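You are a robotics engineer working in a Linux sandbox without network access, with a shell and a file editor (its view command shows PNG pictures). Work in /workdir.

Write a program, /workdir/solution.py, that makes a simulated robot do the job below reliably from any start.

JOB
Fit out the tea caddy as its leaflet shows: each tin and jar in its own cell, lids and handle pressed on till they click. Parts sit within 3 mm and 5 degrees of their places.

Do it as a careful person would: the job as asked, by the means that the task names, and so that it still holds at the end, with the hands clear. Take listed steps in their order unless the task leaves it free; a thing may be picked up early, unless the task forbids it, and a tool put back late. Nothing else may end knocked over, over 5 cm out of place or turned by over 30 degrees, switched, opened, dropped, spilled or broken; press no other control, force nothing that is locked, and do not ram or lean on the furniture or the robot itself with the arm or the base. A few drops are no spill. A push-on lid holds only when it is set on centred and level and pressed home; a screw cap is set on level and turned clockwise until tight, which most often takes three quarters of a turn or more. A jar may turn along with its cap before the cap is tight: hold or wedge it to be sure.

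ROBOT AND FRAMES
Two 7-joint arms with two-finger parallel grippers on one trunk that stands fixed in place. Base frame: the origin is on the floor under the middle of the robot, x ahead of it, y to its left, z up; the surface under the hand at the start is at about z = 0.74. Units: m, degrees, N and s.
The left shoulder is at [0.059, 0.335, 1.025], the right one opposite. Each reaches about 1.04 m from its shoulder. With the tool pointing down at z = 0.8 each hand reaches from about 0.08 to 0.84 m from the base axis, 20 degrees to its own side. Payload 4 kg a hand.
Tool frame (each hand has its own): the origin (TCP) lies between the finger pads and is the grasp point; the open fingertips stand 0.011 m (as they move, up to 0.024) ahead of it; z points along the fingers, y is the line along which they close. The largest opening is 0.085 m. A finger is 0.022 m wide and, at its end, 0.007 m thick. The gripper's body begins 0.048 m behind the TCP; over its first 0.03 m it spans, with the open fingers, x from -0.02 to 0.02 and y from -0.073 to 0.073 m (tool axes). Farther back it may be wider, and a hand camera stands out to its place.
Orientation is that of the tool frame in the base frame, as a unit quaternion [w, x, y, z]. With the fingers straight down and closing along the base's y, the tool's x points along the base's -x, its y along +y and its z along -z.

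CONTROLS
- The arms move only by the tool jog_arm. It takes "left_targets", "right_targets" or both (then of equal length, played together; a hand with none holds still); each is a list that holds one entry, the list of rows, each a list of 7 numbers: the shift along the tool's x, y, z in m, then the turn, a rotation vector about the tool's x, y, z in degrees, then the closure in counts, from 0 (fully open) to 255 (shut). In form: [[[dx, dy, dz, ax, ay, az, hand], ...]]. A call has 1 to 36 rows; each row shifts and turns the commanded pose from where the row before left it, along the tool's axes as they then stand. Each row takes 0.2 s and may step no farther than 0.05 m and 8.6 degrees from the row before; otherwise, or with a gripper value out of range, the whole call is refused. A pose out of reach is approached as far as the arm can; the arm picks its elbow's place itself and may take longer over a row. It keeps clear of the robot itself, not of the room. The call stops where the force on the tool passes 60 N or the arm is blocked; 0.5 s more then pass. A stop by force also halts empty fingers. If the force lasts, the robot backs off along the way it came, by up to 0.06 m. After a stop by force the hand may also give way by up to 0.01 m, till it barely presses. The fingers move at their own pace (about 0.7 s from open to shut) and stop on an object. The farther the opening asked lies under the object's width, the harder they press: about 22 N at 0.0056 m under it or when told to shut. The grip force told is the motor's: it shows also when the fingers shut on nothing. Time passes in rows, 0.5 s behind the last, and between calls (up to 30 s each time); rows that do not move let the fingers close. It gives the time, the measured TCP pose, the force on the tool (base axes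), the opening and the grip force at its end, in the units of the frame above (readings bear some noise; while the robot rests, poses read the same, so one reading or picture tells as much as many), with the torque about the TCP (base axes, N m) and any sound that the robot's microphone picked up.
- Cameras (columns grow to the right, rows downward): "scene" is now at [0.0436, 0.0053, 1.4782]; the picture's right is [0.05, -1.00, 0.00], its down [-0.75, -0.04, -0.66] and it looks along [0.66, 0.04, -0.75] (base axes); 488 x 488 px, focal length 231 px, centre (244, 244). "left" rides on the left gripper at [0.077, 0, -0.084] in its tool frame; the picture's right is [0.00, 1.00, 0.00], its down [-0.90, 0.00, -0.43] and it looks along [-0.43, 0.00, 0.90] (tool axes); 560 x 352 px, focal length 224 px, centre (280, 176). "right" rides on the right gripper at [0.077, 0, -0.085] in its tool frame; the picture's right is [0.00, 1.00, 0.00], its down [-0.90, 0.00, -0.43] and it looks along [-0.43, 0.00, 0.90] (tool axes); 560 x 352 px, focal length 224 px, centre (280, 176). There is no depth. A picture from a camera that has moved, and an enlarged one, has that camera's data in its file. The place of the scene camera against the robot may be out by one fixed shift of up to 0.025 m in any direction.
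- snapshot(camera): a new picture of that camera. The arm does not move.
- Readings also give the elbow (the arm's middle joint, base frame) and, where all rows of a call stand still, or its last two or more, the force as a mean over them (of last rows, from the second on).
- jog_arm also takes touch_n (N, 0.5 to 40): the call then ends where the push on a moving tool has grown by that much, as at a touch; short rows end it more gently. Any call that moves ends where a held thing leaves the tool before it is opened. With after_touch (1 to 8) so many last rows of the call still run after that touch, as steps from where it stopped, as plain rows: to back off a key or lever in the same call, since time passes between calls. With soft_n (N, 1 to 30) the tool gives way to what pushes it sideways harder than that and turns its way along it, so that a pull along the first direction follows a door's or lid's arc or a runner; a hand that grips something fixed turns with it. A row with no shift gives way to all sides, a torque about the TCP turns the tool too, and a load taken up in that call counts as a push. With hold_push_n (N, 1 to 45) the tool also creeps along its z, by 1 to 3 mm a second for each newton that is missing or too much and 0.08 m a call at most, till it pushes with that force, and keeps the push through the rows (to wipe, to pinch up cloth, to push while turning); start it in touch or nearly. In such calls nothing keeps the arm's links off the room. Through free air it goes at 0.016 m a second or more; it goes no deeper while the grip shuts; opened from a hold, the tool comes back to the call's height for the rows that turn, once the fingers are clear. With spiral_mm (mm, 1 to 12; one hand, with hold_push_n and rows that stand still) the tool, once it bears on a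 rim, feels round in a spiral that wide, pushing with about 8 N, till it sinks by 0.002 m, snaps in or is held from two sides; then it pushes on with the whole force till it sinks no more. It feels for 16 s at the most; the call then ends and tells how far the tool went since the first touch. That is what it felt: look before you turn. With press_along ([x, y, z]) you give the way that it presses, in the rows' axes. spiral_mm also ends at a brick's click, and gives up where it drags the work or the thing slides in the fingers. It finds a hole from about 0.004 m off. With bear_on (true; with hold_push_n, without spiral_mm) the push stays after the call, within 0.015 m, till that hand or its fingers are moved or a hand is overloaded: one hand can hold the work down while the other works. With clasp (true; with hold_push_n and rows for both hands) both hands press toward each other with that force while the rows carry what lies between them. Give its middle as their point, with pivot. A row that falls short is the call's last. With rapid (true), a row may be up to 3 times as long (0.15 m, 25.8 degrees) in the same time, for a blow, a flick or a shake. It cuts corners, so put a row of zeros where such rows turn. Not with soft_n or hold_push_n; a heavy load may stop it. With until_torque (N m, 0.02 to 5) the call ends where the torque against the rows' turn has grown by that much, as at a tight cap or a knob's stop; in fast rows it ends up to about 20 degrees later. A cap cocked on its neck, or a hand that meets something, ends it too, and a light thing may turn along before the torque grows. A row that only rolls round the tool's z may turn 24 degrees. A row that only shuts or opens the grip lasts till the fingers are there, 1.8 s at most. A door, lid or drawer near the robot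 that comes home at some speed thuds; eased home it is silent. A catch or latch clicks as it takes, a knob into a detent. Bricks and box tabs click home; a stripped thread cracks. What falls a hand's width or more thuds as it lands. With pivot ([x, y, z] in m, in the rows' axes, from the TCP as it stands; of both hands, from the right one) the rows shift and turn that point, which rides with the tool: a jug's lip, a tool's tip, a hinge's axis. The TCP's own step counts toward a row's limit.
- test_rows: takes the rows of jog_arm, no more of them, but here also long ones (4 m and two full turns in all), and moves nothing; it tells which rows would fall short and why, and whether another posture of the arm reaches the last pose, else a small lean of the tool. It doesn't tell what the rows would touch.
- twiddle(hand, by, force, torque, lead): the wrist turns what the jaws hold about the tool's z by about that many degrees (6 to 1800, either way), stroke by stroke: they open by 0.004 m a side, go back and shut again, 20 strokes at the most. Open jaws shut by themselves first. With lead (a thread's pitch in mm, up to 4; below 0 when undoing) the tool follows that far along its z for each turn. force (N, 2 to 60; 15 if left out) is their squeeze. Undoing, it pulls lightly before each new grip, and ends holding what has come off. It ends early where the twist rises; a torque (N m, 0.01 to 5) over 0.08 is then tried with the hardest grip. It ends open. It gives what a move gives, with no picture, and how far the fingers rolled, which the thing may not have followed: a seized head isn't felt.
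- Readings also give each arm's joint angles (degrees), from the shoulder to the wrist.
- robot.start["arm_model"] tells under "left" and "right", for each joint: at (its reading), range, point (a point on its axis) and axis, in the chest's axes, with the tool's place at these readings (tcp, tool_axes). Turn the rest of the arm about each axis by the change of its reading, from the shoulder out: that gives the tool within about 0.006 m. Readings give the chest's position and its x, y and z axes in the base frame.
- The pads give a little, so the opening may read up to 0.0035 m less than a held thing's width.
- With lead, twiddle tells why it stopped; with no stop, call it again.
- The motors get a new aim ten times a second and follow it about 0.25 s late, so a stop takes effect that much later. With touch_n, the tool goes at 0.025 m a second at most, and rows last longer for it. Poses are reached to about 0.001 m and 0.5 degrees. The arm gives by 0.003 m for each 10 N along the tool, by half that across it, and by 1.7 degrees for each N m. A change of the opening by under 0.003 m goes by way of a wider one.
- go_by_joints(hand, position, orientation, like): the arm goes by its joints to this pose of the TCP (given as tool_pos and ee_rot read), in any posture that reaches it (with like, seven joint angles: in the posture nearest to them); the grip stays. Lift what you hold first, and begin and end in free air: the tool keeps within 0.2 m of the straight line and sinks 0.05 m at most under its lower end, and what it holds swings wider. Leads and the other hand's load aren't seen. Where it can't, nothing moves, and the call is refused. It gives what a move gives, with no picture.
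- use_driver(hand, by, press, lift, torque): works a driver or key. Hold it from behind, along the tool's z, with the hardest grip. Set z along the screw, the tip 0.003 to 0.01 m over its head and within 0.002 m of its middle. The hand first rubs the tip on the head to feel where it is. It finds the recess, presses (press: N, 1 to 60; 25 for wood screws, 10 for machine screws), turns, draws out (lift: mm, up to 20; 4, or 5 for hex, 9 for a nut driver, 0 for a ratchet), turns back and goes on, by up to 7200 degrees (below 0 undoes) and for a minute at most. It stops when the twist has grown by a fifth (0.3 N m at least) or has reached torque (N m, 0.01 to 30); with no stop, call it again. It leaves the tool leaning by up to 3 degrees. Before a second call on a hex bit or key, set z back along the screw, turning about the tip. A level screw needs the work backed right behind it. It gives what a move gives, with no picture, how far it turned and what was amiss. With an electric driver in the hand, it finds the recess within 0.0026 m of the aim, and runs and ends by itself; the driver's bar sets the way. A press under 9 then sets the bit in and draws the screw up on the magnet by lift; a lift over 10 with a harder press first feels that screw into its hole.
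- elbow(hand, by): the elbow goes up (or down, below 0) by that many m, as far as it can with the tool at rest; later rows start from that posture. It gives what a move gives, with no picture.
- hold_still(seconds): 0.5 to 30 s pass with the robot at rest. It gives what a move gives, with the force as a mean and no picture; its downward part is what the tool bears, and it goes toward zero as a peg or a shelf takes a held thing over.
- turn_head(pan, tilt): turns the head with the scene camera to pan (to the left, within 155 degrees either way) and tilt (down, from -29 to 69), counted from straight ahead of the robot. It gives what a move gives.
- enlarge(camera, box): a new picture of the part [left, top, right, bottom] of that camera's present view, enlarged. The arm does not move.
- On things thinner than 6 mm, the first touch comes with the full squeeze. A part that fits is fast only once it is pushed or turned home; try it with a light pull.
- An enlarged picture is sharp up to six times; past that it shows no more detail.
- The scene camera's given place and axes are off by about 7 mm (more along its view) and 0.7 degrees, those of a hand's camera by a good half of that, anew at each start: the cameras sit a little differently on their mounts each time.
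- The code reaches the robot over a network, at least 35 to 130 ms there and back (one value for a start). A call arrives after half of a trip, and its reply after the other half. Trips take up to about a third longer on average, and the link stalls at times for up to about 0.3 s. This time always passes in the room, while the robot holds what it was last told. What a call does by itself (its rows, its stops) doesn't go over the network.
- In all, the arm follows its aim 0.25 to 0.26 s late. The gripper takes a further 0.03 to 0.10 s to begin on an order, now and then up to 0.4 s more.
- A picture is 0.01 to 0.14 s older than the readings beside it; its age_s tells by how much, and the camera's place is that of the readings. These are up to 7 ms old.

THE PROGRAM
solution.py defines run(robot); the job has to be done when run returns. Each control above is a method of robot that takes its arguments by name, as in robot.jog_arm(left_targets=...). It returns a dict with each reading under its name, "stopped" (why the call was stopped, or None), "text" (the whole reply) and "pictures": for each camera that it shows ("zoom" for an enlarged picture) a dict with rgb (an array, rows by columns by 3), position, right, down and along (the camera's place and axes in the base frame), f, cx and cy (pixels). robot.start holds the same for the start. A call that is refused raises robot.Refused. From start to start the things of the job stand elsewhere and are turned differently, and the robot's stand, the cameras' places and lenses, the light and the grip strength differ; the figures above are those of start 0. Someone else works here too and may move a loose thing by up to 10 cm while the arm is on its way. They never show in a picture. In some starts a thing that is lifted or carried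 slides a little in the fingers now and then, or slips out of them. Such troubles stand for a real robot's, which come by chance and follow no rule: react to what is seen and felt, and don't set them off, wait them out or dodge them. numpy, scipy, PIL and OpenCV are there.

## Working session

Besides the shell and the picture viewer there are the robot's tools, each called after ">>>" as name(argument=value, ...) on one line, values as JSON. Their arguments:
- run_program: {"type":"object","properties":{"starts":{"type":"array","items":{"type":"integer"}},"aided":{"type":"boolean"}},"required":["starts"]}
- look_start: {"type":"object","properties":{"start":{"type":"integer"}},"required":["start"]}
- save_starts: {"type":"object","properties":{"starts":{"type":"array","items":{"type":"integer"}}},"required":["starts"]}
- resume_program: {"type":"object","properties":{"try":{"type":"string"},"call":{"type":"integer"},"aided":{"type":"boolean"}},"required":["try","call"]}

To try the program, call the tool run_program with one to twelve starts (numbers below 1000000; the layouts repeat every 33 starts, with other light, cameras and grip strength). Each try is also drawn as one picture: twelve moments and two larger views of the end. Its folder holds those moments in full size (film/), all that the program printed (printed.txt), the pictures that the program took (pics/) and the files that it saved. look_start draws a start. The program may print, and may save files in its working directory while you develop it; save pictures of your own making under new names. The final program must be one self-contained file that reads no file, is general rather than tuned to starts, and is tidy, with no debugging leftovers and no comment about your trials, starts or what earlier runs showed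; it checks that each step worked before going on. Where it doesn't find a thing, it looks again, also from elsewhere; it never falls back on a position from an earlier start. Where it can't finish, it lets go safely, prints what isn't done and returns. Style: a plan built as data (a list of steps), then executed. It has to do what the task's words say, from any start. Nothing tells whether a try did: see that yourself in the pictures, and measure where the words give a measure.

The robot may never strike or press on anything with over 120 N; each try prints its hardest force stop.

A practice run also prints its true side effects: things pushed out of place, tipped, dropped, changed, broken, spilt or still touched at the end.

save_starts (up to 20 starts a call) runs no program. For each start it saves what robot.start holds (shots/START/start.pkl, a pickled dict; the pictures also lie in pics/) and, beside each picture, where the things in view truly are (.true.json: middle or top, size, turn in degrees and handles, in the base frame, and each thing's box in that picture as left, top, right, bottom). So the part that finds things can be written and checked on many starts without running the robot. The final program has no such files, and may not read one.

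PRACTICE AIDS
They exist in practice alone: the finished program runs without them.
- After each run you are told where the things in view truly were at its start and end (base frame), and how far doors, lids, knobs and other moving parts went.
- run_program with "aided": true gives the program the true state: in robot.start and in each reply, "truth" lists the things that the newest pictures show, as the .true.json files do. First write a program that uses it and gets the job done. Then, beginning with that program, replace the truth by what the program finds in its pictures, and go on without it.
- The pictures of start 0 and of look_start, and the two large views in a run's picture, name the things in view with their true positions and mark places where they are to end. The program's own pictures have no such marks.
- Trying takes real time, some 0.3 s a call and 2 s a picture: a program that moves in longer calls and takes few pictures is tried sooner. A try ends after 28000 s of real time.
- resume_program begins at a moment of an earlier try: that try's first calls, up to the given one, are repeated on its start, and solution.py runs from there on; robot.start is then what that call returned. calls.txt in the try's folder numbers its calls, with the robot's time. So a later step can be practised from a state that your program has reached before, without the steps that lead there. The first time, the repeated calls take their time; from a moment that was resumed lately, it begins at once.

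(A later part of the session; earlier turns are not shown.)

```bash
cd /workdir; sed -n 50,290p src/50_world.py
```

```text
def paleness(colours):
    return (colours[:, 2] + 1) / (colours[:, 0] + 1)


def least_white(scene):
    """The paleness above which something is white rather than wood, in the present light."""
    return 1.3 * np.median(paleness(colours_at(grid((0.25, -0.4, TABLE), (0.5, 0.5, TABLE), 0.02), scene)))


class World:
    """Where everything is, as far as the robot has seen it."""

    def __init__(self, rig):
        self.rig, self.first_scene, self.head_turns = rig, None, itertools.cycle(HEAD_TURNS)
        self.caddy, self.rack, self.leaflet, self.trays, self.fence = None, None, None, [], Solids()
        self.loose, self.seated, self.lost = [], [], []
        self.finds = []     # a place where something keeps being found and lost again is trusted less each time

    def solids(self, *but):
        things = [self.caddy, self.rack, self.leaflet, *self.trays, *self.loose, *self.seated]
        things += [arm.held for arm in self.rig.arms]
        return join([self.fence] + [thing.solids for thing in things if thing and thing not in but])

    def ground(self):
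        table = Solids.box((0.15, -1, TABLE - 0.1), (1.3, 1, TABLE)).only([0])
        trays = [TRAY_BOTTOM.moved(tray.frame) for tray in self.trays]
        return join([table, CADDY_BOTTOM.moved(self.caddy.frame), *trays])

    def immovables(self):
        return self.solids(*self.loose) + self.ground()

    def table_corners(self, margin=0.0):
        """The table's near right and far left corners, drawn in by the margin. The leaflet marks its far middle."""
        back, middle = self.leaflet.frame[:2, 3]
        return np.array([back - 0.72, middle - 0.6]) + margin, np.array([back + 0.08, middle + 0.6]) - margin

    def floor(self, point):
        ground = self.ground()
        under = ground.distances([(*point[:2], TABLE + 0.001)])[:, 0] < 0
        return ground.bounds()[1][under, 2].max(initial=TABLE)

    def in_rack(self, thing):
        places = (self.rack.frame @ place for _, kind, place in RACK_PLACES if kind is thing.kind)
        return thing in self.loose and any(np.allclose(place, thing.frame, atol=1e-4) for place in places)

    def shift(self, thing, frame):
        """Moves a thing together with those that go with it."""
        group = [thing]
        if thing is self.caddy:
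            group += self.seated
        elif (thing is self.rack or self.in_rack(thing)) and lean(frame) < 0.5:
            tray = nearest_first(self.trays, self.rack.middle)[0]
            group = [self.rack, tray, *filter(self.in_rack, self.loose)]
        change = frame @ inv(thing.frame)
        for part in group:
            part.frame = change @ part.frame

    def lose(self, thing):
        self.loose.remove(thing)
        self.lost.append(thing)

    def regain(self, thing, frame):
        thing.frame = frame
        self.lost.remove(thing)
        self.loose.append(thing)
        self.finds.append(thing.middle)

    # ---- going about

    def travel(self, arm, goal):
        """Takes the hand and its load up, across over everything, and down to the goal."""
        arm.leave()
        room, hand, ends = self.solids(arm.held) + arm.other.solids, arm.hand(), (arm.aim, goal)
        gap = min(hand.moved(end).gap(room, 0.025) for end in ends)
        wide = gap - 0.2 * abs(gap) - 0.0003
        hang = -min(hand.moved(pose(rotation=end[:3, :3])).wire[:, 2].min() for end in ends)
        lowest = TABLE if norm((goal - arm.aim)[:2, 3]) < 0.06 else TABLE + TIN.height + 0.02 + hang
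        lower, higher = sorted(end[2, 3] for end in ends)
        for margin, rise, pull in itertools.product((wide, min(wide, 0.0005)), RISES, PULLS):
            level = max(lowest, lower + rise, higher - 0.15 * (rise == 0))
            up, over = (arm.drawn_in(shifted(end, UP * max(0, level - end[2, 3])), pull)
                        if pull or level > end[2, 3] else end for end in ends)
            way = arm.way_to(up, 0.03) + arm.way_to(over, 0.03, up) + list(spread(over, goal, 0.03))
            if all(hand.moved(frame).gap(room, margin) >= margin for frame in way):
                for stop in (up, over, goal):
                    arm.cross(stop)
                return
        raise NoWay(f"no free way for the {arm.side} hand")

    def travel_to_any(self, arm, goals, margin):
        """Takes the hand to the first of the goals that is free and has a way to it. Tells whether there is one."""
        room = self.solids(arm.held) + arm.other.solids
        for goal in goals:
            if arm.reaches(goal) and arm.hand().moved(goal).gap(room, margin) >= margin:
                with suppress(NoWay):
                    self.travel(arm, goal)
                    return True
        return False

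    def park(self, *arms):
        """Takes the hands to their places of rest, where an upper arm that has come to lean backward is set right."""
        for arm in arms or self.rig.arms:
            if norm(arm.aim[:3, 3] - arm.rest[:3, 3]) > 0.02:
                self.travel(arm, arm.rest)
                if arm.read("joint angles")[1] < 0:
                    with suppress(NoWay):
                        arm.go_by_joints(arm.rest)

    def overview(self):
        """The table in six enlarged pictures by the head's camera."""
        self.park()
        patches = ([*grid((x - 0.17, y - 0.2, TABLE), (x + 0.17, y + 0.2, TABLE), 0.1), (x + 0.17, y, top)]
                   for x, top in ((0.44, 0.85), (0.78, 1.02)) for y in (-0.36, 0.04, 0.44))
        return [self.rig.look(None, patch, 0.02) for patch in patches]

    def view(self, arm, target, twist, pitch, distance, points, margin):
        """A picture of the target by that hand, as a list that is empty where the view is not to be had."""
        there = self.travel_to_any(arm, [arm.viewpoint(target, twist, pitch, distance)], 0.03)
        return [self.rig.look(arm, points, margin)] if there else []

    def view_caddy(self, arm, choice):
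        """A picture of the caddy across one of its corners, the easiest for that hand first; or else by the head."""
        self.park(arm.other)
        target = self.caddy.middle + UP * 0.04
        points = [*self.caddy.solids.wire, target + UP * 0.1]
        straight, now = bearing(target - arm.shoulder), heading_and_swing(arm.aim)[0]
        twists = wrap(bearing(self.caddy.frame[:, 0]) + np.arange(45, 360, 90) - straight)
        twists = sorted(twists[np.abs(twists) < 125], key=lambda twist: abs(twist - wrap(now - straight)))
        if pictures := self.view(arm, target, twists[choice], -5, 0.32, points, 0.02):
            return pictures
        self.park(arm)
        return [self.aligned(self.rig.look(None, points, 0.02))]

    def view_across(self, arm):
        """A picture that shows the thing in that hand from its side, by the head or by the other hand."""
        thing, other = arm.held, arm.other
        screens = self.solids(thing) + arm.solids

        def worth(eye):
            facing = abs(unit(eye - thing.middle) @ arm.pose[:3, 1])
            return facing * np.mean(~screens.hide(eye, thing.solids.wire))

        if worth(self.rig.head.mount[:3, 3]) > 0.27:
            other = None
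        elif norm(other.eye(other.aim) - thing.middle) > 0.42 or worth(other.eye(other.aim)) < 0.27:
            frames = [other.viewpoint(thing.middle, twist, pitch, 0.33)
                      for twist in range(-120, 121, 30) for pitch in (-30, -15)]
            frames.sort(key=lambda frame: 0.1 * other.strain(frame) - worth(other.eye(frame)))
            if not self.travel_to_any(other, frames, 0.05):
                return []
        if norm(thing.middle - self.caddy.middle) > 0.2:
            return [self.rig.look(other, thing.solids.wire, 0.02)]
        return [self.aligned(self.rig.look(other, (thing.solids + self.caddy.solids).wire, 0.02))]

    def aligned(self, picture):
        """The picture, with its camera's place made to agree with where the caddy is known to be."""
        known = self.caddy.frame
        if self.measure(self.caddy, [picture]):
            picture.given = known @ inv(self.caddy.frame) @ picture.given
            self.shift(self.caddy, known)
        return picture

    # ---- the first survey

    def survey(self):
        """Corrects the cameras on the caddy, and finds everything."""
        if self.caddy:
            self.rig.turn_head(*next(self.head_turns))
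        self.loose, scene = [], self.overview()
        self.find_caddy(scene)
        self.find_fixtures(scene)
        seen = {arm: self.calibrate_hand(arm) for arm in (self.rig.right, self.rig.left)}
        if calibrate(self.rig.head, self.caddy, scene, KNOWN) < 0.7:
            raise Trouble("the head's camera does not show the caddy where the hand's does")
        self.find_fixtures(scene)
        self.find_front(scene + seen[self.rig.left] + seen[self.rig.right])
        for pictures in (scene, *seen.values()):
            self.balance_white(pictures, least_white(scene))
        self.lost = [Thing(name, kind, None) for name, (kind, _) in COLOURS.items()
                     for _ in range(4 if kind is LID else 1)]
        self.first_scene = scene
        self.search(scene)

    def find_caddy(self, scene):
        """Looks for the caddy with the head's camera, then with each hand's, and corrects the head's camera on it."""
        middle = np.array([0.52, 0.07, TABLE])
        for arm in (None, *self.rig.arms):
            pictures = self.view(arm, middle, 0, 10, 0.42, [middle], 1) if arm else scene
            self.park()
            frames = matches(CADDY, pictures, (0.3, -0.3), (0.8, 0.45), TABLE, range(0, 180, 4), 0.008)
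            for frame in itertools.islice(frames, 3):
                self.caddy, self.rig.head.correction = Thing("caddy", CADDY, frame), pose()
                if calibrate(self.rig.head, self.caddy, scene, STANDING) > 0.7:
                    return
        raise Trouble("the caddy is not in sight")

    def calibrate_hand(self, arm):
        pictures, middle = [], self.caddy.middle
        for twist, pitch, distance, aside in CADDY_VIEWS:
            target = middle + turn(z=bearing(middle - arm.shoulder) + twist) @ (0, aside, 0)
            pictures += self.view(arm, target, twist, pitch, distance, self.caddy.solids.wire, 0.04)
        self.park(arm)
        if len(pictures) < 3 or calibrate(arm.camera, self.caddy, pictures, STANDING) < 0.6:
            raise Trouble(f"the {arm.side} hand's pictures do not agree on the caddy")
        return pictures

    def find_fixtures(self, scene):
        """The leaflet, the trays, and the rack in which the handle and the dividers stand."""
        frames = matches(LEAFLET, scene, (0.75, -0.3), (1.05, 0.5), TABLE, (-2, 0, 2), 0.005)
        self.leaflet = best_fitting("leaflet", LEAFLET, frames, scene, 6)
        if not self.leaflet:
            raise Trouble("the leaflet is not in sight")
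        self.find_trays(scene)
        self.find_rack(scene)
        self.fence_in()

    def find_trays(self, scene):
        """One white tray on each side of the leaflet."""
        frames = itertools.islice(matches(TRAY, scene, (0.35, -0.5), (0.85, 0.7), TABLE, range(-6, 7, 3), 0.008), 80)
        white, middle = least_white(scene), self.leaflet.middle[1]
        frames = [frame for frame in frames if np.median(paleness(tray_colours(frame, scene))) > white]
        trays = [best_fitting("tray", TRAY, (frame for frame in frames if side * (frame[1, 3] - middle) > 0), scene, 10)
                 for side in (-1, 1)]
        if not all(trays):
            raise Trouble("a tray is not in sight")
        self.trays = trays

    def find_rack(self, scene):
        """The rack is known by the handle that stands in it."""
        frames = []
        for tray in self.trays:
            low, high = tray.middle - 0.16, tray.middle + 0.16
            frames += itertools.islice(matches(HANDLE, scene, low, high, TABLE + TRAY_FLOOR, (87, 90, 93), 0.004), 1)
        handle = best_fitting("handle", HANDLE, frames, scene, 2)
        if not handle:
            raise Trouble("the handle is not in sight")
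        self.rack = Thing("rack", RACK, handle.frame)
        self.loose = [Thing(name, kind, handle.frame @ place) for name, kind, place in RACK_PLACES]

    def fence_in(self):
        """Marks off the wall behind the leaflet, the screen that hangs on it, and the wall on the left."""
```

```bash
cd /workdir; cat src/60_grasps.py src/65_hands.py
```

```text
# ---------------------------------------------------------------- choosing grasps

PAD_POINT = 0.006       # how far behind the fingertips a thing is meant to be pinched
# The long divider stands so near the handle that the hand has to come a little askew.
SKEWS = [(0, 0, 0)] + [(a * roll, 0, b * yaw) for roll, yaw in ((3, 2), (3, 4)) for a in (1, -1) for b in (1, -1)]
MEETING_PLACES = [(0.5, 0, 1.0), (0.6, 0, 1.0), (0.42, 0, 0.98)]


@dataclass
class Hold:
    """A way of having a part between the pads."""
    cost: float
    frame: np.ndarray       # the part's frame in the tool frame
    pinch: np.ndarray       # the point midway between the pads' contacts, in the part's frame
    width: float            # the opening that the gripper reads on it
    opening: float          # the opening with which the fingers come to it
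    depth: float            # how far the fingertips reach past the pinch
    room: float = 0.002     # the least gap between the hand and what it is not to touch


@dataclass
class Handling:
    """How a kind of part is gripped and set in."""
    holds: list
    turns: range        # turns about its axis that leave it the same
    entry: float        # how high over its seat it meets the opening
    force: float        # the push that seats it
    clicks: bool = False


@dataclass
class Grasp:
    cost: float
    arm: Arm
    hold: Hold
    tool: np.ndarray        # the tool's pose
    shifts: tuple = ()      # by which a picked thing is drawn out
    taker: object = None    # the grasp of the hand that takes the thing over


def holds(width, opening, height, pitches, rolls=(0,), places=(0,), depth=PAD_POINT, dislike=0):
    """Holds at a height and at places along the part, with leaning fingers. Height and depth may go by the pitch."""
    found = []
    for x, pitch, roll in itertools.product(places, pitches, rolls):
        z, past = (value(pitch) if callable(value) else value for value in (height, depth))
        tool = pose((x, 0, z), tool_axes(0, pitch, roll)) @ pose(UP * (past - finger_tip(width)))
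        cost = dislike + 20 * abs(x) + min(abs(pitch) / 25, 3) ** 2 + 0.3 * (pitch < 0) + min(abs(roll) / 15, 3) ** 2
        found.append(Hold(cost, inv(tool), np.array([x, 0, z]), width, opening, past))
    return found


def tips_at(height):
    """The height of the pinch, for each pitch, at which the fingers' foremost corner is at that height."""
    def pinch(pitch):
        cosine, sine = np.cos(np.radians(pitch)), np.sin(np.radians(pitch))
        return height + PAD_POINT * cosine + np.copysign(0.011 * sine, cosine)
    return pinch


def tips_under(drop):
    """The depth, for each pitch, at which the fingers' lowest corner is that far under the middle of a lying part."""
    return lambda pitch: (drop - 0.011 * abs(np.sin(np.radians(pitch)))) / np.cos(np.radians(pitch))


ROUND, HALF_TURN, SIDEWAYS = range(0, 360, 15), range(0, 360, 180), (90, -90)
LEANS = (0, 15, -15, 30, -30)
ASLANT = [side * roll for roll in range(62, 119, 7) for side in (1, -1)]
PITCHES = (0, 12, -12, 24, -24, 36, -36, 48)
STEEP = PITCHES + (-48, 60, -60, 72, -72)
LYING_BARREL = holds(0.0483, 0.066, 0.022, (90, -90, 110, -110), depth=0.008)

# Each kind's first holds are for a part that stands; the further ones are for one that has fallen.
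SHORT_DIVIDER_HOLDS = (holds(0.0045, 0.022, tips_at(0.021), PITCHES)
                       + holds(0.0396, 0.054, 0.02, LEANS, SIDEWAYS, (-0.044, -0.032, 0.032, 0.044),
                               tips_under(0.0014)))
LONG_DIVIDER_HOLDS = (holds(0.0045, 0.018, tips_at(0.021), PITCHES + (52, 56, 62), places=(0, -0.0295, 0.0295))
                      + holds(0.0045, 0.018, tips_at(0.024), LEANS, places=(-0.105, 0.105), dislike=20)
                      + holds(0.0396, 0.052, 0.02, LEANS + (45, 56), SIDEWAYS, (-0.08, -0.04, -0.02, 0.02, 0.04, 0.08),
                              tips_under(0.0014)))
LID_HOLDS = holds(0.0503, 0.065, tips_at(0.003), STEEP) + holds(0.0503, 0.065, tips_at(0.0122), (135, -135, 120, -120))
HANDLE_HOLDS = (holds(0.0196, 0.04, HANDLE_BAR, (0, 12, -12, 24, -24), (0, 10, -10, 20, -20), depth=0.01)
                + holds(0.0196, 0.04, HANDLE_BAR, LEANS, SIDEWAYS, (-0.032, 0.032), tips_under(0.007))
                + holds(0.0196, 0.03, HANDLE_BAR, (0,), ASLANT, (-0.032, 0.032), 0.0035, dislike=5))

HANDLING = {
    SHORT_DIVIDER: Handling(SHORT_DIVIDER_HOLDS, HALF_TURN, 0.032, 7),
    LONG_DIVIDER: Handling(LONG_DIVIDER_HOLDS, HALF_TURN, 0.04, 7),
    TIN: Handling(holds(0.0483, 0.063, tips_at(0.051), STEEP) + LYING_BARREL, ROUND, 0.04, 5),
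    LIDDED_TIN: Handling(holds(0.0503, 0.065, tips_at(0.075), STEEP) + LYING_BARREL, ROUND, 0.04, 5),
    JAR: Handling(holds(0.0425, 0.057, tips_at(0.0575), STEEP) + LYING_BARREL, ROUND, 0.04, 5),
    LID: Handling(LID_HOLDS, ROUND, 0.011, 14, clicks=True),
    HANDLE: Handling(HANDLE_HOLDS, HALF_TURN, HANDLE_PIN, 25, clicks=True),
}


def by_cost(choices):
    return sorted(choices, key=lambda choice: choice.cost)


def cheapest(grasps):
    return min(filter(None, grasps), key=lambda grasp: grasp.cost, default=None)


def backed(tool, length):
    return tool @ pose(-UP * length)


def nearest_turn(thing, frame, like):
    """The turn about its axis that leaves the thing the same and brings the frame nearest to `like`."""
    yaw = bearing((inv(frame) @ like)[:, 0])
    return 180 * round(yaw / 180) if thing.flat else yaw


def squared(thing, hold, frame):
    """The hold on a thing that was in that frame, as the flat pads force it to be when they close."""
    frame = frame @ upright((0, 0, 0), nearest_turn(thing, frame, hold.frame))
    if thing.kind in DIVIDERS:
        axis = frame[:3, np.abs(frame[1, :3]).argmax()]
        change = swing(axis, axis * (0, 1, 0))
    else:
        axis = frame[:3, 0 if thing.kind is HANDLE else 2]
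        change = swing(axis, axis * (1, 0, 1))
    frame = pose(apply(frame, hold.pinch) * (1, 0, 1), turn(*change) @ frame[:3, :3]) @ pose(-hold.pinch)
    return replace(hold, frame=frame, room=0.0005)


class Planner:
    """Picking, placing, relaying and passing each give the best grasp of that sort for an arm and a hold, or None."""

    def __init__(self, world):
        self.world, self.arms = world, world.rig.arms

    def judge(self, options, thing):
        """The cheapest of the options, each a grasp with the (solids, poses) that have to be free for it."""
        room, ground, best = self.world.solids(thing), self.world.ground(), None
        for grasp, needs in sorted(options, key=lambda option: option[0].cost):
            if best and grasp.cost > best.cost:
                break
            gap = 0.012
            for solids in (solids.moved(frame) for solids, frames in needs for frame in frames):
                gap = solids.gap(room, gap)
                if min(gap, solids.gap(ground, 0.003)) < grasp.hold.room:
                    break
            else:
                best = cheapest([best, replace(grasp, cost=grasp.cost + (0.012 - gap) ** 2 * 4e4)])
        return best

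    def choose(self, thing, *uses):
        """The cheapest arm and hold for all the uses, each (method, frame). Gives the first use's grasp."""
        best = None
        for hold, arm in itertools.product(by_cost(HANDLING[thing.kind].holds), self.arms):
            if best and hold.cost + 1 > best.cost:
                break
            grasps = list(itertools.takewhile(bool, (use(arm, thing, frame, hold) for use, frame in uses)))
            if len(grasps) == len(uses):
                best = cheapest([best, replace(grasps[0], cost=hold.cost + sum(grasp.cost for grasp in grasps))])
        return best

    def picking(self, arm, thing, frame, hold, slack=0):
        """Picking the thing up from the frame."""
        options, tight = [], thing.kind is LONG_DIVIDER
        for yaw, skew in itertools.product(HANDLING[thing.kind].turns, SKEWS if tight else SKEWS[:1]):
            pinch = hold.pinch * (np.cos(np.radians(yaw)), 0, 1)
            tool = frame @ pose(pinch, turn(*skew) @ turn(z=yaw)) @ pose(-hold.pinch) @ inv(hold.frame)
            cost = arm.strain(tool) + (norm(skew) / 3) ** 2 + (0 if thing.flat else (tool[2, 1] / 0.1) ** 2)
            aside = [(UP * 0.024, UP * 0.024 + side * tool[:3, 1], UP * 0.05 + 1.5 * side * tool[:3, 1])
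                     for side in (-0.04, 0.04) if tight]
            way_in = [backed(tool, length) for length in (0, 0.02, 0.04)]
            for shifts in [(UP * 0.03, UP * 0.06)] + aside:
                way_out = [shifted(tool, shift) for shift in shifts]
                if tool[2, 2] < -0.2 and all(arm.reaches(stop, slack) for stop in (tool, way_in[-1], way_out[-1])):
                    needs = [(gripper(hold.opening), way_in), (gripper(hold.width), way_out)]
                    options.append((Grasp(cost + len(shifts) / 2, arm, hold, tool, shifts), needs))
        return self.judge(options, thing)

    def placing(self, arm, thing, frame, hold, slack=0, turns=None):
        """Setting the thing down at the frame."""
        handling, options = HANDLING[thing.kind], []
        for yaw in turns or handling.turns:
            tool = frame @ upright((0, 0, 0), yaw) @ inv(hold.frame)
            way = [shifted(tool, UP * height) for height in (0, 0.015, 0.03, handling.entry + 0.02)]
            if tool[2, 2] < -0.2 and arm.reaches(way[0], slack) and arm.reaches(way[-1], slack):
                options.append((Grasp(arm.strain(tool), arm, hold, tool), [(gripper(hold.width + 0.007), way)]))
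        return self.judge(options, thing)

    def free_spots(self, thing, near, stance=pose(), gap=0.02):
        """Free and level places for the thing in that stance, on the table or on the rack, the nearest first."""
        world, standing = self.world, stance[2, 2] > 0.9
        room, yaws = world.solids(thing), [0] if standing and not thing.flat else range(0, 180, 30)
        points = grid(*world.table_corners(0.135), 0.04)
        frames = [upright((*point, world.floor(point)), yaw) @ stance for point in points for yaw in yaws]
        if standing and thing.kind is HANDLE:
            frames = [world.rack.frame]
        if standing and thing.kind is LONG_DIVIDER:
            frames += [world.rack.frame @ upright((0, y, RACK_TOP), yaw) for y in (0.115, 0.135) for yaw in (0, -9, 9)]
        for frame in sorted(frames, key=lambda frame: norm((frame[:3, 3] - near)[:2])):
            on_rack = standing and (thing.kind is HANDLE or frame[2, 3] > TABLE + RACK_TOP)
            if thing.kind.solids.moved(shifted(frame, UP * 0.042 * on_rack)).gap(room, gap) >= gap:
                yield frame

    def clearing(self, arm):
        """Setting the held thing down anywhere, upright or else as it may lie."""
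        thing = arm.held
        for rotation, gap in itertools.product([turn()] + FALLEN[thing.kind], (0.075, 0.02)):
            for spot in itertools.islice(self.free_spots(thing, thing.middle, thing.kind.resting(rotation), gap), 60):
                if grasp := self.placing(arm, thing, spot, arm.hold):
                    return grasp
        raise Trouble(f"there is no spot for the {thing.name}")

    def relaying(self, arm, thing, goal, hold):
        """Standing the thing on a spot from which it can be taken again for the goal."""
        if hold.frame[2, 2] > -0.2 or thing.kind is HANDLE:
            return None
        place, near, found = self.choose(thing, (self.placing, goal)), (2 * thing.middle + goal[:3, 3]) / 3, []
        for spot in itertools.islice(self.free_spots(thing, near), 150) if place else ():
            detour = 10 * norm((spot[:3, 3] - near)[:2])
            if found and (len(found) > 12 or detour + 2 > cheapest(found).cost):
                break
            down = self.placing(arm, thing, spot, hold)
            up = down and self.picking(place.arm, thing, spot, place.hold)
            if up:
                found.append(replace(down, cost=down.cost + up.cost + detour))
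        return cheapest(found)

    def passing(self, arm, thing, goal, hold):
        """Holding the thing out to the other hand, which takes it in a hold that suits the goal."""
        handling, best = HANDLING[thing.kind], None
        for taken in by_cost(handling.holds):
            if best and taken.cost + 2 > best.cost:
                break
            for yaw in handling.turns[::1 if thing.flat else 2] if self.placing(arm.other, thing, goal, taken) else ():
                taker = hold.frame @ upright((0, 0, 0), yaw) @ inv(taken.frame)
                ways = [backed(taker, length) for length in (0, 0.03, 0.06, 0.1)] + [pose(UP * 0.03) @ taker]
                gap = min(gripper(taken.opening).moved(frame).gap(gripper(hold.opening), 0.012) for frame in ways)
                if gap > 0.004:
                    grasp = Grasp(taken.cost + (0.012 - gap) * 400, arm.other, taken, taker)
                    best = cheapest([best, self.meeting(arm, thing, hold, grasp)])
        return best

    def meeting(self, arm, thing, hold, taker):
        """Where the hands meet, given the taker's pose in the giver's frame: each leans in from its own side."""
        between, apart = unit(UP + taker.tool[:3, 2]), unit(UP - taker.tool[:3, 2])
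        axes = np.array([np.cross(between, apart) * arm.sign, apart * arm.sign, between])
        axes[0] *= np.linalg.det(axes)
        options, load = [], gripper(hold.width) + thing.kind.solids.moved(hold.frame)
        for place, yaw, lean_out in itertools.product(MEETING_PLACES, (0, -20, 20, -40, 40), (0, 20, -20)):
            give = pose(place, turn(z=yaw) @ turn(y=-lean_out) @ FINGERS_DOWN @ axes)
            take = give @ taker.tool
            if all(arm.reaches(backed(give, way)) and arm.other.reaches(backed(take, way)) for way in (0, 0.1)):
                cost = taker.cost + arm.strain(give) + arm.other.strain(take) + (yaw / 40) ** 2
                grasp = Grasp(cost, arm, hold, give, taker=replace(taker, tool=take))
                options.append((grasp, [(load, [give]), (gripper(taker.hold.opening), [take])]))
        return self.judge(options, thing)


# ---------------------------------------------------------------- handling

class Handler:
    """Picks things up, stands them down and passes them from hand to hand."""

    def __init__(self, world):
        self.world, self.rig, self.planner = world, world.rig, Planner(world)

    def fetch(self, part, goal):
        """Gets such a part into a hand, in a hold that suits the goal. Gives that arm."""
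        planner = self.planner
        for _ in range(6):
            arm = next((arm for arm in self.rig.arms if arm.held), None)
            if not arm:
                self.pick(*self.choose(part, goal))
            elif arm.held.name != part:
                self.put_aside(arm)
            elif planner.placing(arm, arm.held, goal, arm.hold, SLACK / 2):
                return arm
            elif grasp := planner.relaying(arm, arm.held, goal, arm.hold):
                self.put_down(grasp)
            elif grasp := planner.passing(arm, arm.held, goal, arm.hold):
                self.hand_over(grasp)
            else:
                self.put_aside(arm)
        raise Trouble(f"no hold on the {part} was reached that suits its place")

    def choose(self, part, goal):
        """Which of the parts of that name to pick up, and how; or else a neighbour that may be in the way."""
        planner = self.planner
        things = nearest_first((thing for thing in self.world.loose if thing.name == part), goal[:3, 3])
        for use, thing in itertools.product((planner.placing, planner.relaying, planner.passing), things):
            if grasp := planner.choose(thing, (planner.picking, thing.frame), (use, goal)):
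                return thing, grasp
        others = [other for other in self.world.loose if not other.flat and other.name != part]
        for thing in things:
            neighbours = [other for other in others if other.solids.gap(thing.solids, 0.07) < 0.07]
            for other in nearest_first(neighbours, thing.middle):
                if grasp := planner.choose(other, (planner.picking, other.frame)):
                    return other, grasp
        raise Trouble(f"no grip on the {part} is free" if things else f"no {part} is in sight")

    def pick(self, thing, grasp):
        """Grips the thing, after two looks on the way. It is drawn out with the hand's next travel."""
        world, arm, hold = self.world, grasp.arm, grasp.hold
        world.park(arm.other)
        arm.grip(hold.opening)
        world.travel(arm, arm.drawn_in(backed(grasp.tool, 0.11)))
        near = [other for other in world.loose
                if other is thing or (norm(other.middle - thing.middle) < 0.17 and not world.in_rack(other))]
        self.check(near, self.rig.look(arm, [thing.middle], 0.2))
        grasp = (self.planner.picking(arm, thing, thing.frame, hold)
                 or self.planner.picking(arm, thing, thing.frame, hold, SLACK))
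        if not grasp:
            raise Trouble(f"the grip on the {thing.name} is not free")
        relative = inv(thing.frame) @ grasp.tool
        world.travel(arm, backed(grasp.tool, 0.04))
        self.check([thing], self.rig.look(arm, thing.solids.wire))
        world.lose(thing)
        self.close_on(arm, thing, hold, thing.frame @ relative)
        world.lost.remove(thing)
        arm.way_out = [shifted(arm.aim, shift) for shift in grasp.shifts]

    def check(self, things, picture):
        if changed := self.world.check(things, [picture]):
            raise Trouble(f"the {changed[0].name} is not as it was")

    @staticmethod
    def close_on(arm, thing, hold, tool):
        """Feels its way in to the thing and grips it. Beside a thin one, the fingertips first touch the ground."""
        arm.way_out = [backed(tool, 0.04)]
        arm.move(backed(tool, 0.03))
        if hold.depth < 0.003:
            arm.feel(backed(tool, -0.007), 3, 0.003)
            tool = backed(arm.aim, finger_tip(hold.width) - finger_tip(hold.opening))
        elif arm.feel(tool, 4):
            raise Trouble(f"the fingers met something on their way to the {thing.name}")
        arm.move(tool)
        arm.grip(0)
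        if abs(arm.read("grip_width") - hold.width) > 0.003:
            arm.grip(hold.opening)
            raise Trouble(f"the fingers did not close on the {thing.name}")
        arm.held, arm.hold, arm.mishaps = thing, squared(thing, hold, inv(arm.pose) @ thing.frame), 0

    def hand_over(self, grasp):
        world, thing, giver, taker, hold = self.world, grasp.arm.held, grasp.arm, grasp.taker.arm, grasp.taker.hold
        relative = inv(grasp.tool @ giver.hold.frame) @ grasp.taker.tool
        world.park(taker)
        world.travel(giver, grasp.tool)
        taker.grip(hold.opening)
        for length, lookers in ((0.1, (giver, taker)), (0.04, (taker,))):
            world.travel(taker, backed(thing.frame @ relative, length))
            if world.measure_hold(giver, [self.rig.look(arm, thing.solids.wire) for arm in lookers]) is False:
                raise Trouble(f"the {thing.name} is not seen in the hand")
        self.close_on(taker, thing, hold, thing.frame @ relative)
        giver.held, giver.way_out, taker.way_out = None, [backed(giver.aim, 0.1)], []
        giver.grip(giver.hold.opening)
        world.park(giver)

    def check_hold(self, arm, closely=False):
        """Sees how the held thing sits. One that is flat, held aslant or has slid is also looked at from the side."""
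        thing, before = arm.held, arm.held.solids.wire
        closely = closely or thing.flat or lean(arm.hold.frame) < 140
        pictures = [self.rig.look(arm, before, 0.025)] + (self.world.view_across(arm) if closely else [])
        found = self.world.measure_hold(arm, pictures)
        if not closely and (not found or norm(thing.solids.wire - before, axis=1).max() > 0.005):
            self.check_hold(arm, True)
        elif found is False:
            raise Trouble(f"the {thing.name} is not seen in the hand")

    def tool_for(self, arm, goal, like=None):
        """The tool's pose for setting the held thing down at the goal; turned as in `like`, if that is given."""
        leeway = (SLACK / 2, None) if like is None else (SLACK, [nearest_turn(arm.held, goal, like @ arm.hold.frame)])
        grasp = self.planner.placing(arm, arm.held, goal, arm.hold, *leeway)
        if not grasp:
            raise Trouble(f"the {arm.held.name} can't be set down in this hold")
        return grasp.tool

    def put_down(self, grasp):
        arm, spot = grasp.arm, grasp.tool @ grasp.hold.frame
        self.world.travel(arm, shifted(grasp.tool, UP * 0.025))
        self.check_hold(arm)
        tool = self.tool_for(arm, spot, grasp.tool)
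        self.world.travel(arm, shifted(tool, UP * 0.008))
        arm.way_out = [shifted(tool, UP * 0.025)]
        if not arm.lower(tool[2, 3] - 0.012, 2):
            raise Trouble(f"the {arm.held.name} found no footing")
        self.world.loose.append(arm.held)
        arm.held.frame = shifted(spot, (arm.held.frame - spot)[:3, 3] * (1, 1, 0))
        self.release(arm)

    def put_aside(self, arm):
        self.put_down(self.planner.clearing(arm))

    def abandon(self, arm):
        """Gives up a hold that is not as it is thought to be, over a free spot."""
        self.world.travel(arm, shifted(self.planner.clearing(arm).tool, UP * 0.04))
        self.let_down(arm)

    def let_down(self, arm):
        """Lowers the held thing onto whatever is under it, where it will have to be looked for."""
        arm.lower(TABLE, 3)
        self.world.lost.append(arm.held)
        self.release(arm)

    @staticmethod
    def release(arm):
        arm.held, arm.way_out = None, [shifted(arm.aim, UP * 0.04)]
        arm.grip(arm.hold.width + 0.007)
        arm.leave()
```

```bash
cd /workdir; cat src/70_steps.py; cat t42.py t19.py; cat mk.sh st.sh dl.sh
```

```text
# ---------------------------------------------------------------- the job

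@dataclass(eq=False)
class Step:
    part: str
    place: np.ndarray   # the part's frame in the caddy's
    onto: str = ""      # the tin that a lid goes on

    def __str__(self):
        return f"{self.part} on the {self.onto}" if self.onto else self.part


TEAS, PANTRY = ("black tea", "green tea", "mint tea", "lemon tea"), ("coffee", "cocoa", "sugar", "honey")
COLUMNS, BACK_ROW, FRONT_ROW = (np.arange(4) - 1.5) * CELL_PITCH, CELL_PITCH / 2, -CELL_PITCH / 2
LID_SEAT, HANDLE_SEAT = 0.082, 0.023

PLAN = [
    *(Step("short divider", upright((x, 0, CADDY_FLOOR), 90)) for x in (-CELL_PITCH, 0, CELL_PITCH)),
    Step("long divider", upright((0, 0, CADDY_FLOOR))),
    *(Step(tea, upright((x, BACK_ROW, CADDY_FLOOR))) for tea, x in zip(TEAS, COLUMNS)),
    *(Step("lid", upright((x, BACK_ROW, LID_SEAT)), tea) for tea, x in zip(TEAS, COLUMNS)),
    *(Step(jar, upright((x, FRONT_ROW, CADDY_FLOOR))) for jar, x in zip(PANTRY, COLUMNS)),
    Step("handle", upright((0, 0, HANDLE_SEAT))),
]
ATTEMPTS = 8            # at any one step
CENTRED = 0.0008        # a round part is let go of this near to its cell's middle
OFF_CENTRE = 0.0021     # and is centred again where it is seen farther off than this
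OFF_PLACE = 0.003       # the same, after several attempts or once the handle is in the way
RISEN = 0.005           # a flat part that is seen this far over its seat is set in again


class Fitter:
    """Carries out the steps."""

    def __init__(self, robot):
        self.rig = Rig(robot)
        self.world = World(self.rig)
        self.handler = Handler(self.world)
        self.done = {}      # the steps that are done, with the part that each has left in the caddy
        self.attempts = Counter()

    def pending(self):
        return [step for step in PLAN if step not in self.done]

    def base(self, step):
        """The thing that the step's part goes into or onto."""
        return next((thing for thing in self.world.seated if thing.name == step.onto), self.world.caddy)

    def goal(self, step):
        goal = self.world.caddy.frame @ step.place
        return shifted(goal, (self.base(step).middle - goal[:3, 3]) * (1, 1, 0)) if step.onto else goal

    def carry_out(self, step):
        arm = self.handler.fetch(step.part, self.goal(step))
        self.insert(arm, step)
        self.inspect(arm)

    def take_stock(self, arm):
        """Notes where the hand has stopped, and whether it has lost its load."""
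        arm.aim = arm.pose
        if arm.held and arm.empty:
            self.world.lost.append(arm.held)
            arm.held = None
            arm.grip(arm.read("grip_width") + 0.007)

    def recover(self):
        """Takes the hands out of the way, and sees where everything is now. A hold that keeps failing is given up."""
        for arm in self.rig.arms:
            self.take_stock(arm)
            arm.mishaps += 1
            if arm.held and arm.mishaps % 2 == 0:
                self.handler.abandon(arm)
        self.world.search()

    def withdraw(self):
        """Sets down what is still held, on a free spot or else straight below, and takes the hands clear."""
        actions = (self.handler.abandon, self.handler.let_down, self.world.park)
        for arm, action in itertools.product(self.rig.arms, actions):
            try:
                self.take_stock(arm)
                if arm.held or action == self.world.park:
                    action(arm)
            except Trouble as trouble:
                print(trouble)

    # ---- setting in

    def insert(self, arm, step):
        thing, goal = arm.held, self.goal(step)
        self.rig.sounds.clear()
        in_cell = not thing.flat and not step.onto and norm((thing.frame - goal)[:3, 3]) < 0.008
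        if not in_cell and not self.bring_home(arm, step):
            raise Trouble(f"the {thing.name} does not go home")
        if not thing.flat:
            self.centre(arm, self.world.caddy.frame @ step.place)
        if step.onto:
            self.base(step).kind, self.done[step] = LIDDED_TIN, None
        else:
            thing.frame, self.done[step] = self.goal(step), thing
            self.world.seated.append(thing)
        self.handler.release(arm)

    def bring_home(self, arm, step):
        """Carries the held part over its place, lines it up and pushes it in. Tells whether it is home."""
        entry = HANDLING[arm.held.kind].entry
        tool = self.handler.tool_for(arm, self.goal(step))
        self.world.travel(arm, arm.drawn_in(shifted(tool, UP * (entry + 0.07))))
        tool = self.line_up(arm, step, tool, check_base=bool(step.onto))
        for failures in range(4):
            self.world.travel(arm, shifted(tool, UP * (entry + 0.012)))
            tool = self.line_up(arm, step, tool, closely=failures > 1)
            arm.way_out = [shifted(tool, UP * (entry + 0.012))]
            if self.enter(arm, tool) and self.press(arm, tool):
                return True
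        return False

    def line_up(self, arm, step, tool, check_base=False, closely=False):
        """Looks at the place and at the held part. Gives the tool's pose at which the part is home."""
        world = self.world
        pictures = [self.rig.look(arm, world.caddy.solids.wire)]
        if not world.measure(world.caddy, pictures):
            pictures = [self.rig.look(None, world.caddy.solids.wire)]
            world.check_caddy(pictures)
        if check_base and world.measure(self.base(step), pictures) is False:
            raise Trouble(f"the {step.onto} is not in its cell")
        self.handler.check_hold(arm, closely)
        return self.handler.tool_for(arm, self.goal(step), tool)

    @staticmethod
    def enter(arm, tool):
        """Feels the held part into its opening. Tells whether it is in."""
        entry = HANDLING[arm.held.kind].entry
        guided = tool[2, 3] + min(entry, CADDY_RIM - CADDY_FLOOR) - 0.005
        for _ in range(2):
            arm.move(shifted(tool, UP * (entry + 0.004)), 0.01)
        while arm.pose[2, 3] > guided and arm.lower(guided - 0.002, 2):
            stuck = arm.pose[2, 3]
            if stuck > guided:
                arm.rummage(0.002)
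            if arm.pose[2, 3] > max(guided, stuck - 0.002):
                return False
        return True

    def press(self, arm, tool):
        """Pushes the held part to the end of its way. Tells whether it is home."""
        handling, seat = HANDLING[arm.held.kind], tool[2, 3]
        for force in (handling.force, 1.5 * handling.force):
            arm.lower(seat - 0.015, force)
            if self.rig.clicks() if handling.clicks else abs(arm.pose[2, 3] - seat) < 0.003:
                return True
        return False

    @staticmethod
    def centre(arm, place):
        """Shifts a round part, just off the floor, to the middle of its cell."""
        tool = shifted(arm.pose, (place - arm.held.frame)[:3, 3] * (1, 1, 0) + UP * 0.001)
        for _ in range(5):
            if norm((place - arm.held.frame)[:2, 3]) > CENTRED:
                arm.move(tool)

    # ---- checking

    def inspect(self, arm):
        """Measures the parts in the caddy. The steps of those that sit badly in two views are to be done again."""
        world, steps = self.world, [step for step in PLAN if self.done.get(step)]
        hidden = [step for step in steps[:-1] if self.done[step].flat and any(not thing.flat for thing in world.seated)]
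        misses = {step: [] for step in reversed(steps) if step not in hidden}
        for choice in range(2):
            if not misses:
                break
            pictures = world.view_caddy(arm, choice)
            world.check_caddy(pictures)
            for step in list(misses):
                misses[step] += self.miss(step, pictures)
                if misses[step] and norm(np.mean(misses[step], 0)) < 1:
                    del misses[step]
        for step, seen in misses.items():
            print(f"the {step} does not sit well and is set in again")
            world.seated.remove(self.done[step])
            (world.loose if seen else world.lost).append(self.done.pop(step))

    def miss(self, step, pictures):
        """How far the step's part is off its place, in shares of what is allowed; as a list, empty if it is gone."""
        thing, goal = self.done[step], self.goal(step)
        if thing.flat:
            found = self.world.measure_in_plane(thing, pictures, goal[:3, :3])
            miss = UP * max(0, (thing.solids.wire - apply(goal, thing.kind.solids.wire))[:, 2].max()) / RISEN
            thing.frame = goal if miss[2] < 1 else thing.frame
        else:
            found = self.world.measure(thing, pictures)
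            allowed = OFF_CENTRE if self.pending() and self.attempts[step] < 4 else OFF_PLACE
            miss = (thing.frame - goal)[:3, 3] / allowed
        return [] if found is False else [miss]


def run(robot):
    fitter, troubled = Fitter(robot), False
    while fitter.pending() and fitter.attempts[fitter.pending()[0]] < ATTEMPTS:
        step = fitter.pending()[0]
        fitter.attempts[step] += 1
        try:
            if not fitter.world.first_scene:
                fitter.world.survey()
            elif troubled:
                fitter.recover()
            troubled = False
            fitter.carry_out(step)
        except Exception as trouble:    # whatever went wrong, the next attempt begins with a fresh look
            print(f"{step}: {trouble}")
            troubled = True
    fitter.withdraw()
    print("Not done: " + ", ".join(map(str, fitter.pending())) if fitter.pending() else "The caddy is fitted out.")
# plan a grasp in a saved state: t42.py run call step
from t19 import *
import time
for a in sys.argv[1:]:
    run,n,k=a.split(':'); n=min(x for x in states(run) if x>=int(n)); w,P=world_at(run,n); h=Handler(w); step=PLAN[int(k)]; t0=time.time()
    for t in w.loose:
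        if t.name==step.part: print(t.name,t.middle.round(3),round(lean(t.frame)),t.frame[:3,2].round(2),round(t.solids.gap(w.solids(t),.1)*1000))
    try:
        t,g=h.choose(step.part,w.caddy.frame@step.place); print(a,n,t.name,g.arm.side,round(g.cost,1),g.hold.pinch,inv(g.hold.frame)[:3,2].round(2),g.tool[:3,2].round(2),round(time.time()-t0))
    except Trouble as e: print(a,n,e,round(time.time()-t0))
from t14 import *
def world_at(run,n):
    """world from the saved state at call n"""
    rig,P=pictures('runs/'+run); st=pickle.load(open(f'runs/{run}/state{n}.pkl','rb'))
    for c,(a,b) in zip((rig.left.camera,rig.right.camera,rig.head),st['cams']): c.correction,c.white=a,b
    def thaw(x):
        if isinstance(x,tuple) and x[0]=='T': return Thing(x[1],globals()[x[2]],x[3])
        if isinstance(x,tuple) and x[0]=='S': return Solids(**x[1])
        return [thaw(y) for y in x] if isinstance(x,list) else x
    w=World(rig)
    for k,v in st['world'].items(): setattr(w,k,thaw(v))
    w.was_held=[thaw(a[2]) for a in st['arms'] if a[2]]
    return w,P
def states(run): return sorted(int(f.split('state')[1][:-4]) for f in glob.glob(f'runs/{run}/state*.pkl'))
#!/bin/sh
cd /workdir; cat src/*.py dev/rec.py $@ > solution.py; python -c "import ast;ast.parse(open('solution.py').read())"; python -m pyflakes solution.py 2>/dev/null | head
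#!/bin/sh
# st.sh runprefix : short status of runs
for d in runs/$1*; do echo "## $d: $(grep -c '== STEP' $d/log.txt) steps, $(grep '== END' $d/log.txt)"; awk '/== STEP/{s=$3} /PRINT|Traceback|Error/{print "  [" s "] " substr($0,1,150)}' $d/log.txt | uniq -c | head -${2:-12}; done
#!/bin/sh
# dl.sh run [n] : drop-related log lines
grep -E "DROP|EXAMIN|>> |TROUBLE|GIVE UP|FAILED|  D .*\[\(|Traceback|== END" runs/$1/log.txt | sed -e 's/  */ /g' -e 's/tool z in part/tz/' -e 's/ cpu.*//' -e 's/ yaw 0.0//' -e 's/!! TROUBLE the/!!/' -e 's/pinch \[[^]]*\]//' -e 's/short divider/SD/g' -e 's/long divider/LD/g'| cut -c1-130 | awk '/DROP|!!/{p=1} p' | uniq -c | sed -e 's/^ *1 //' | head -${2:-40}
```

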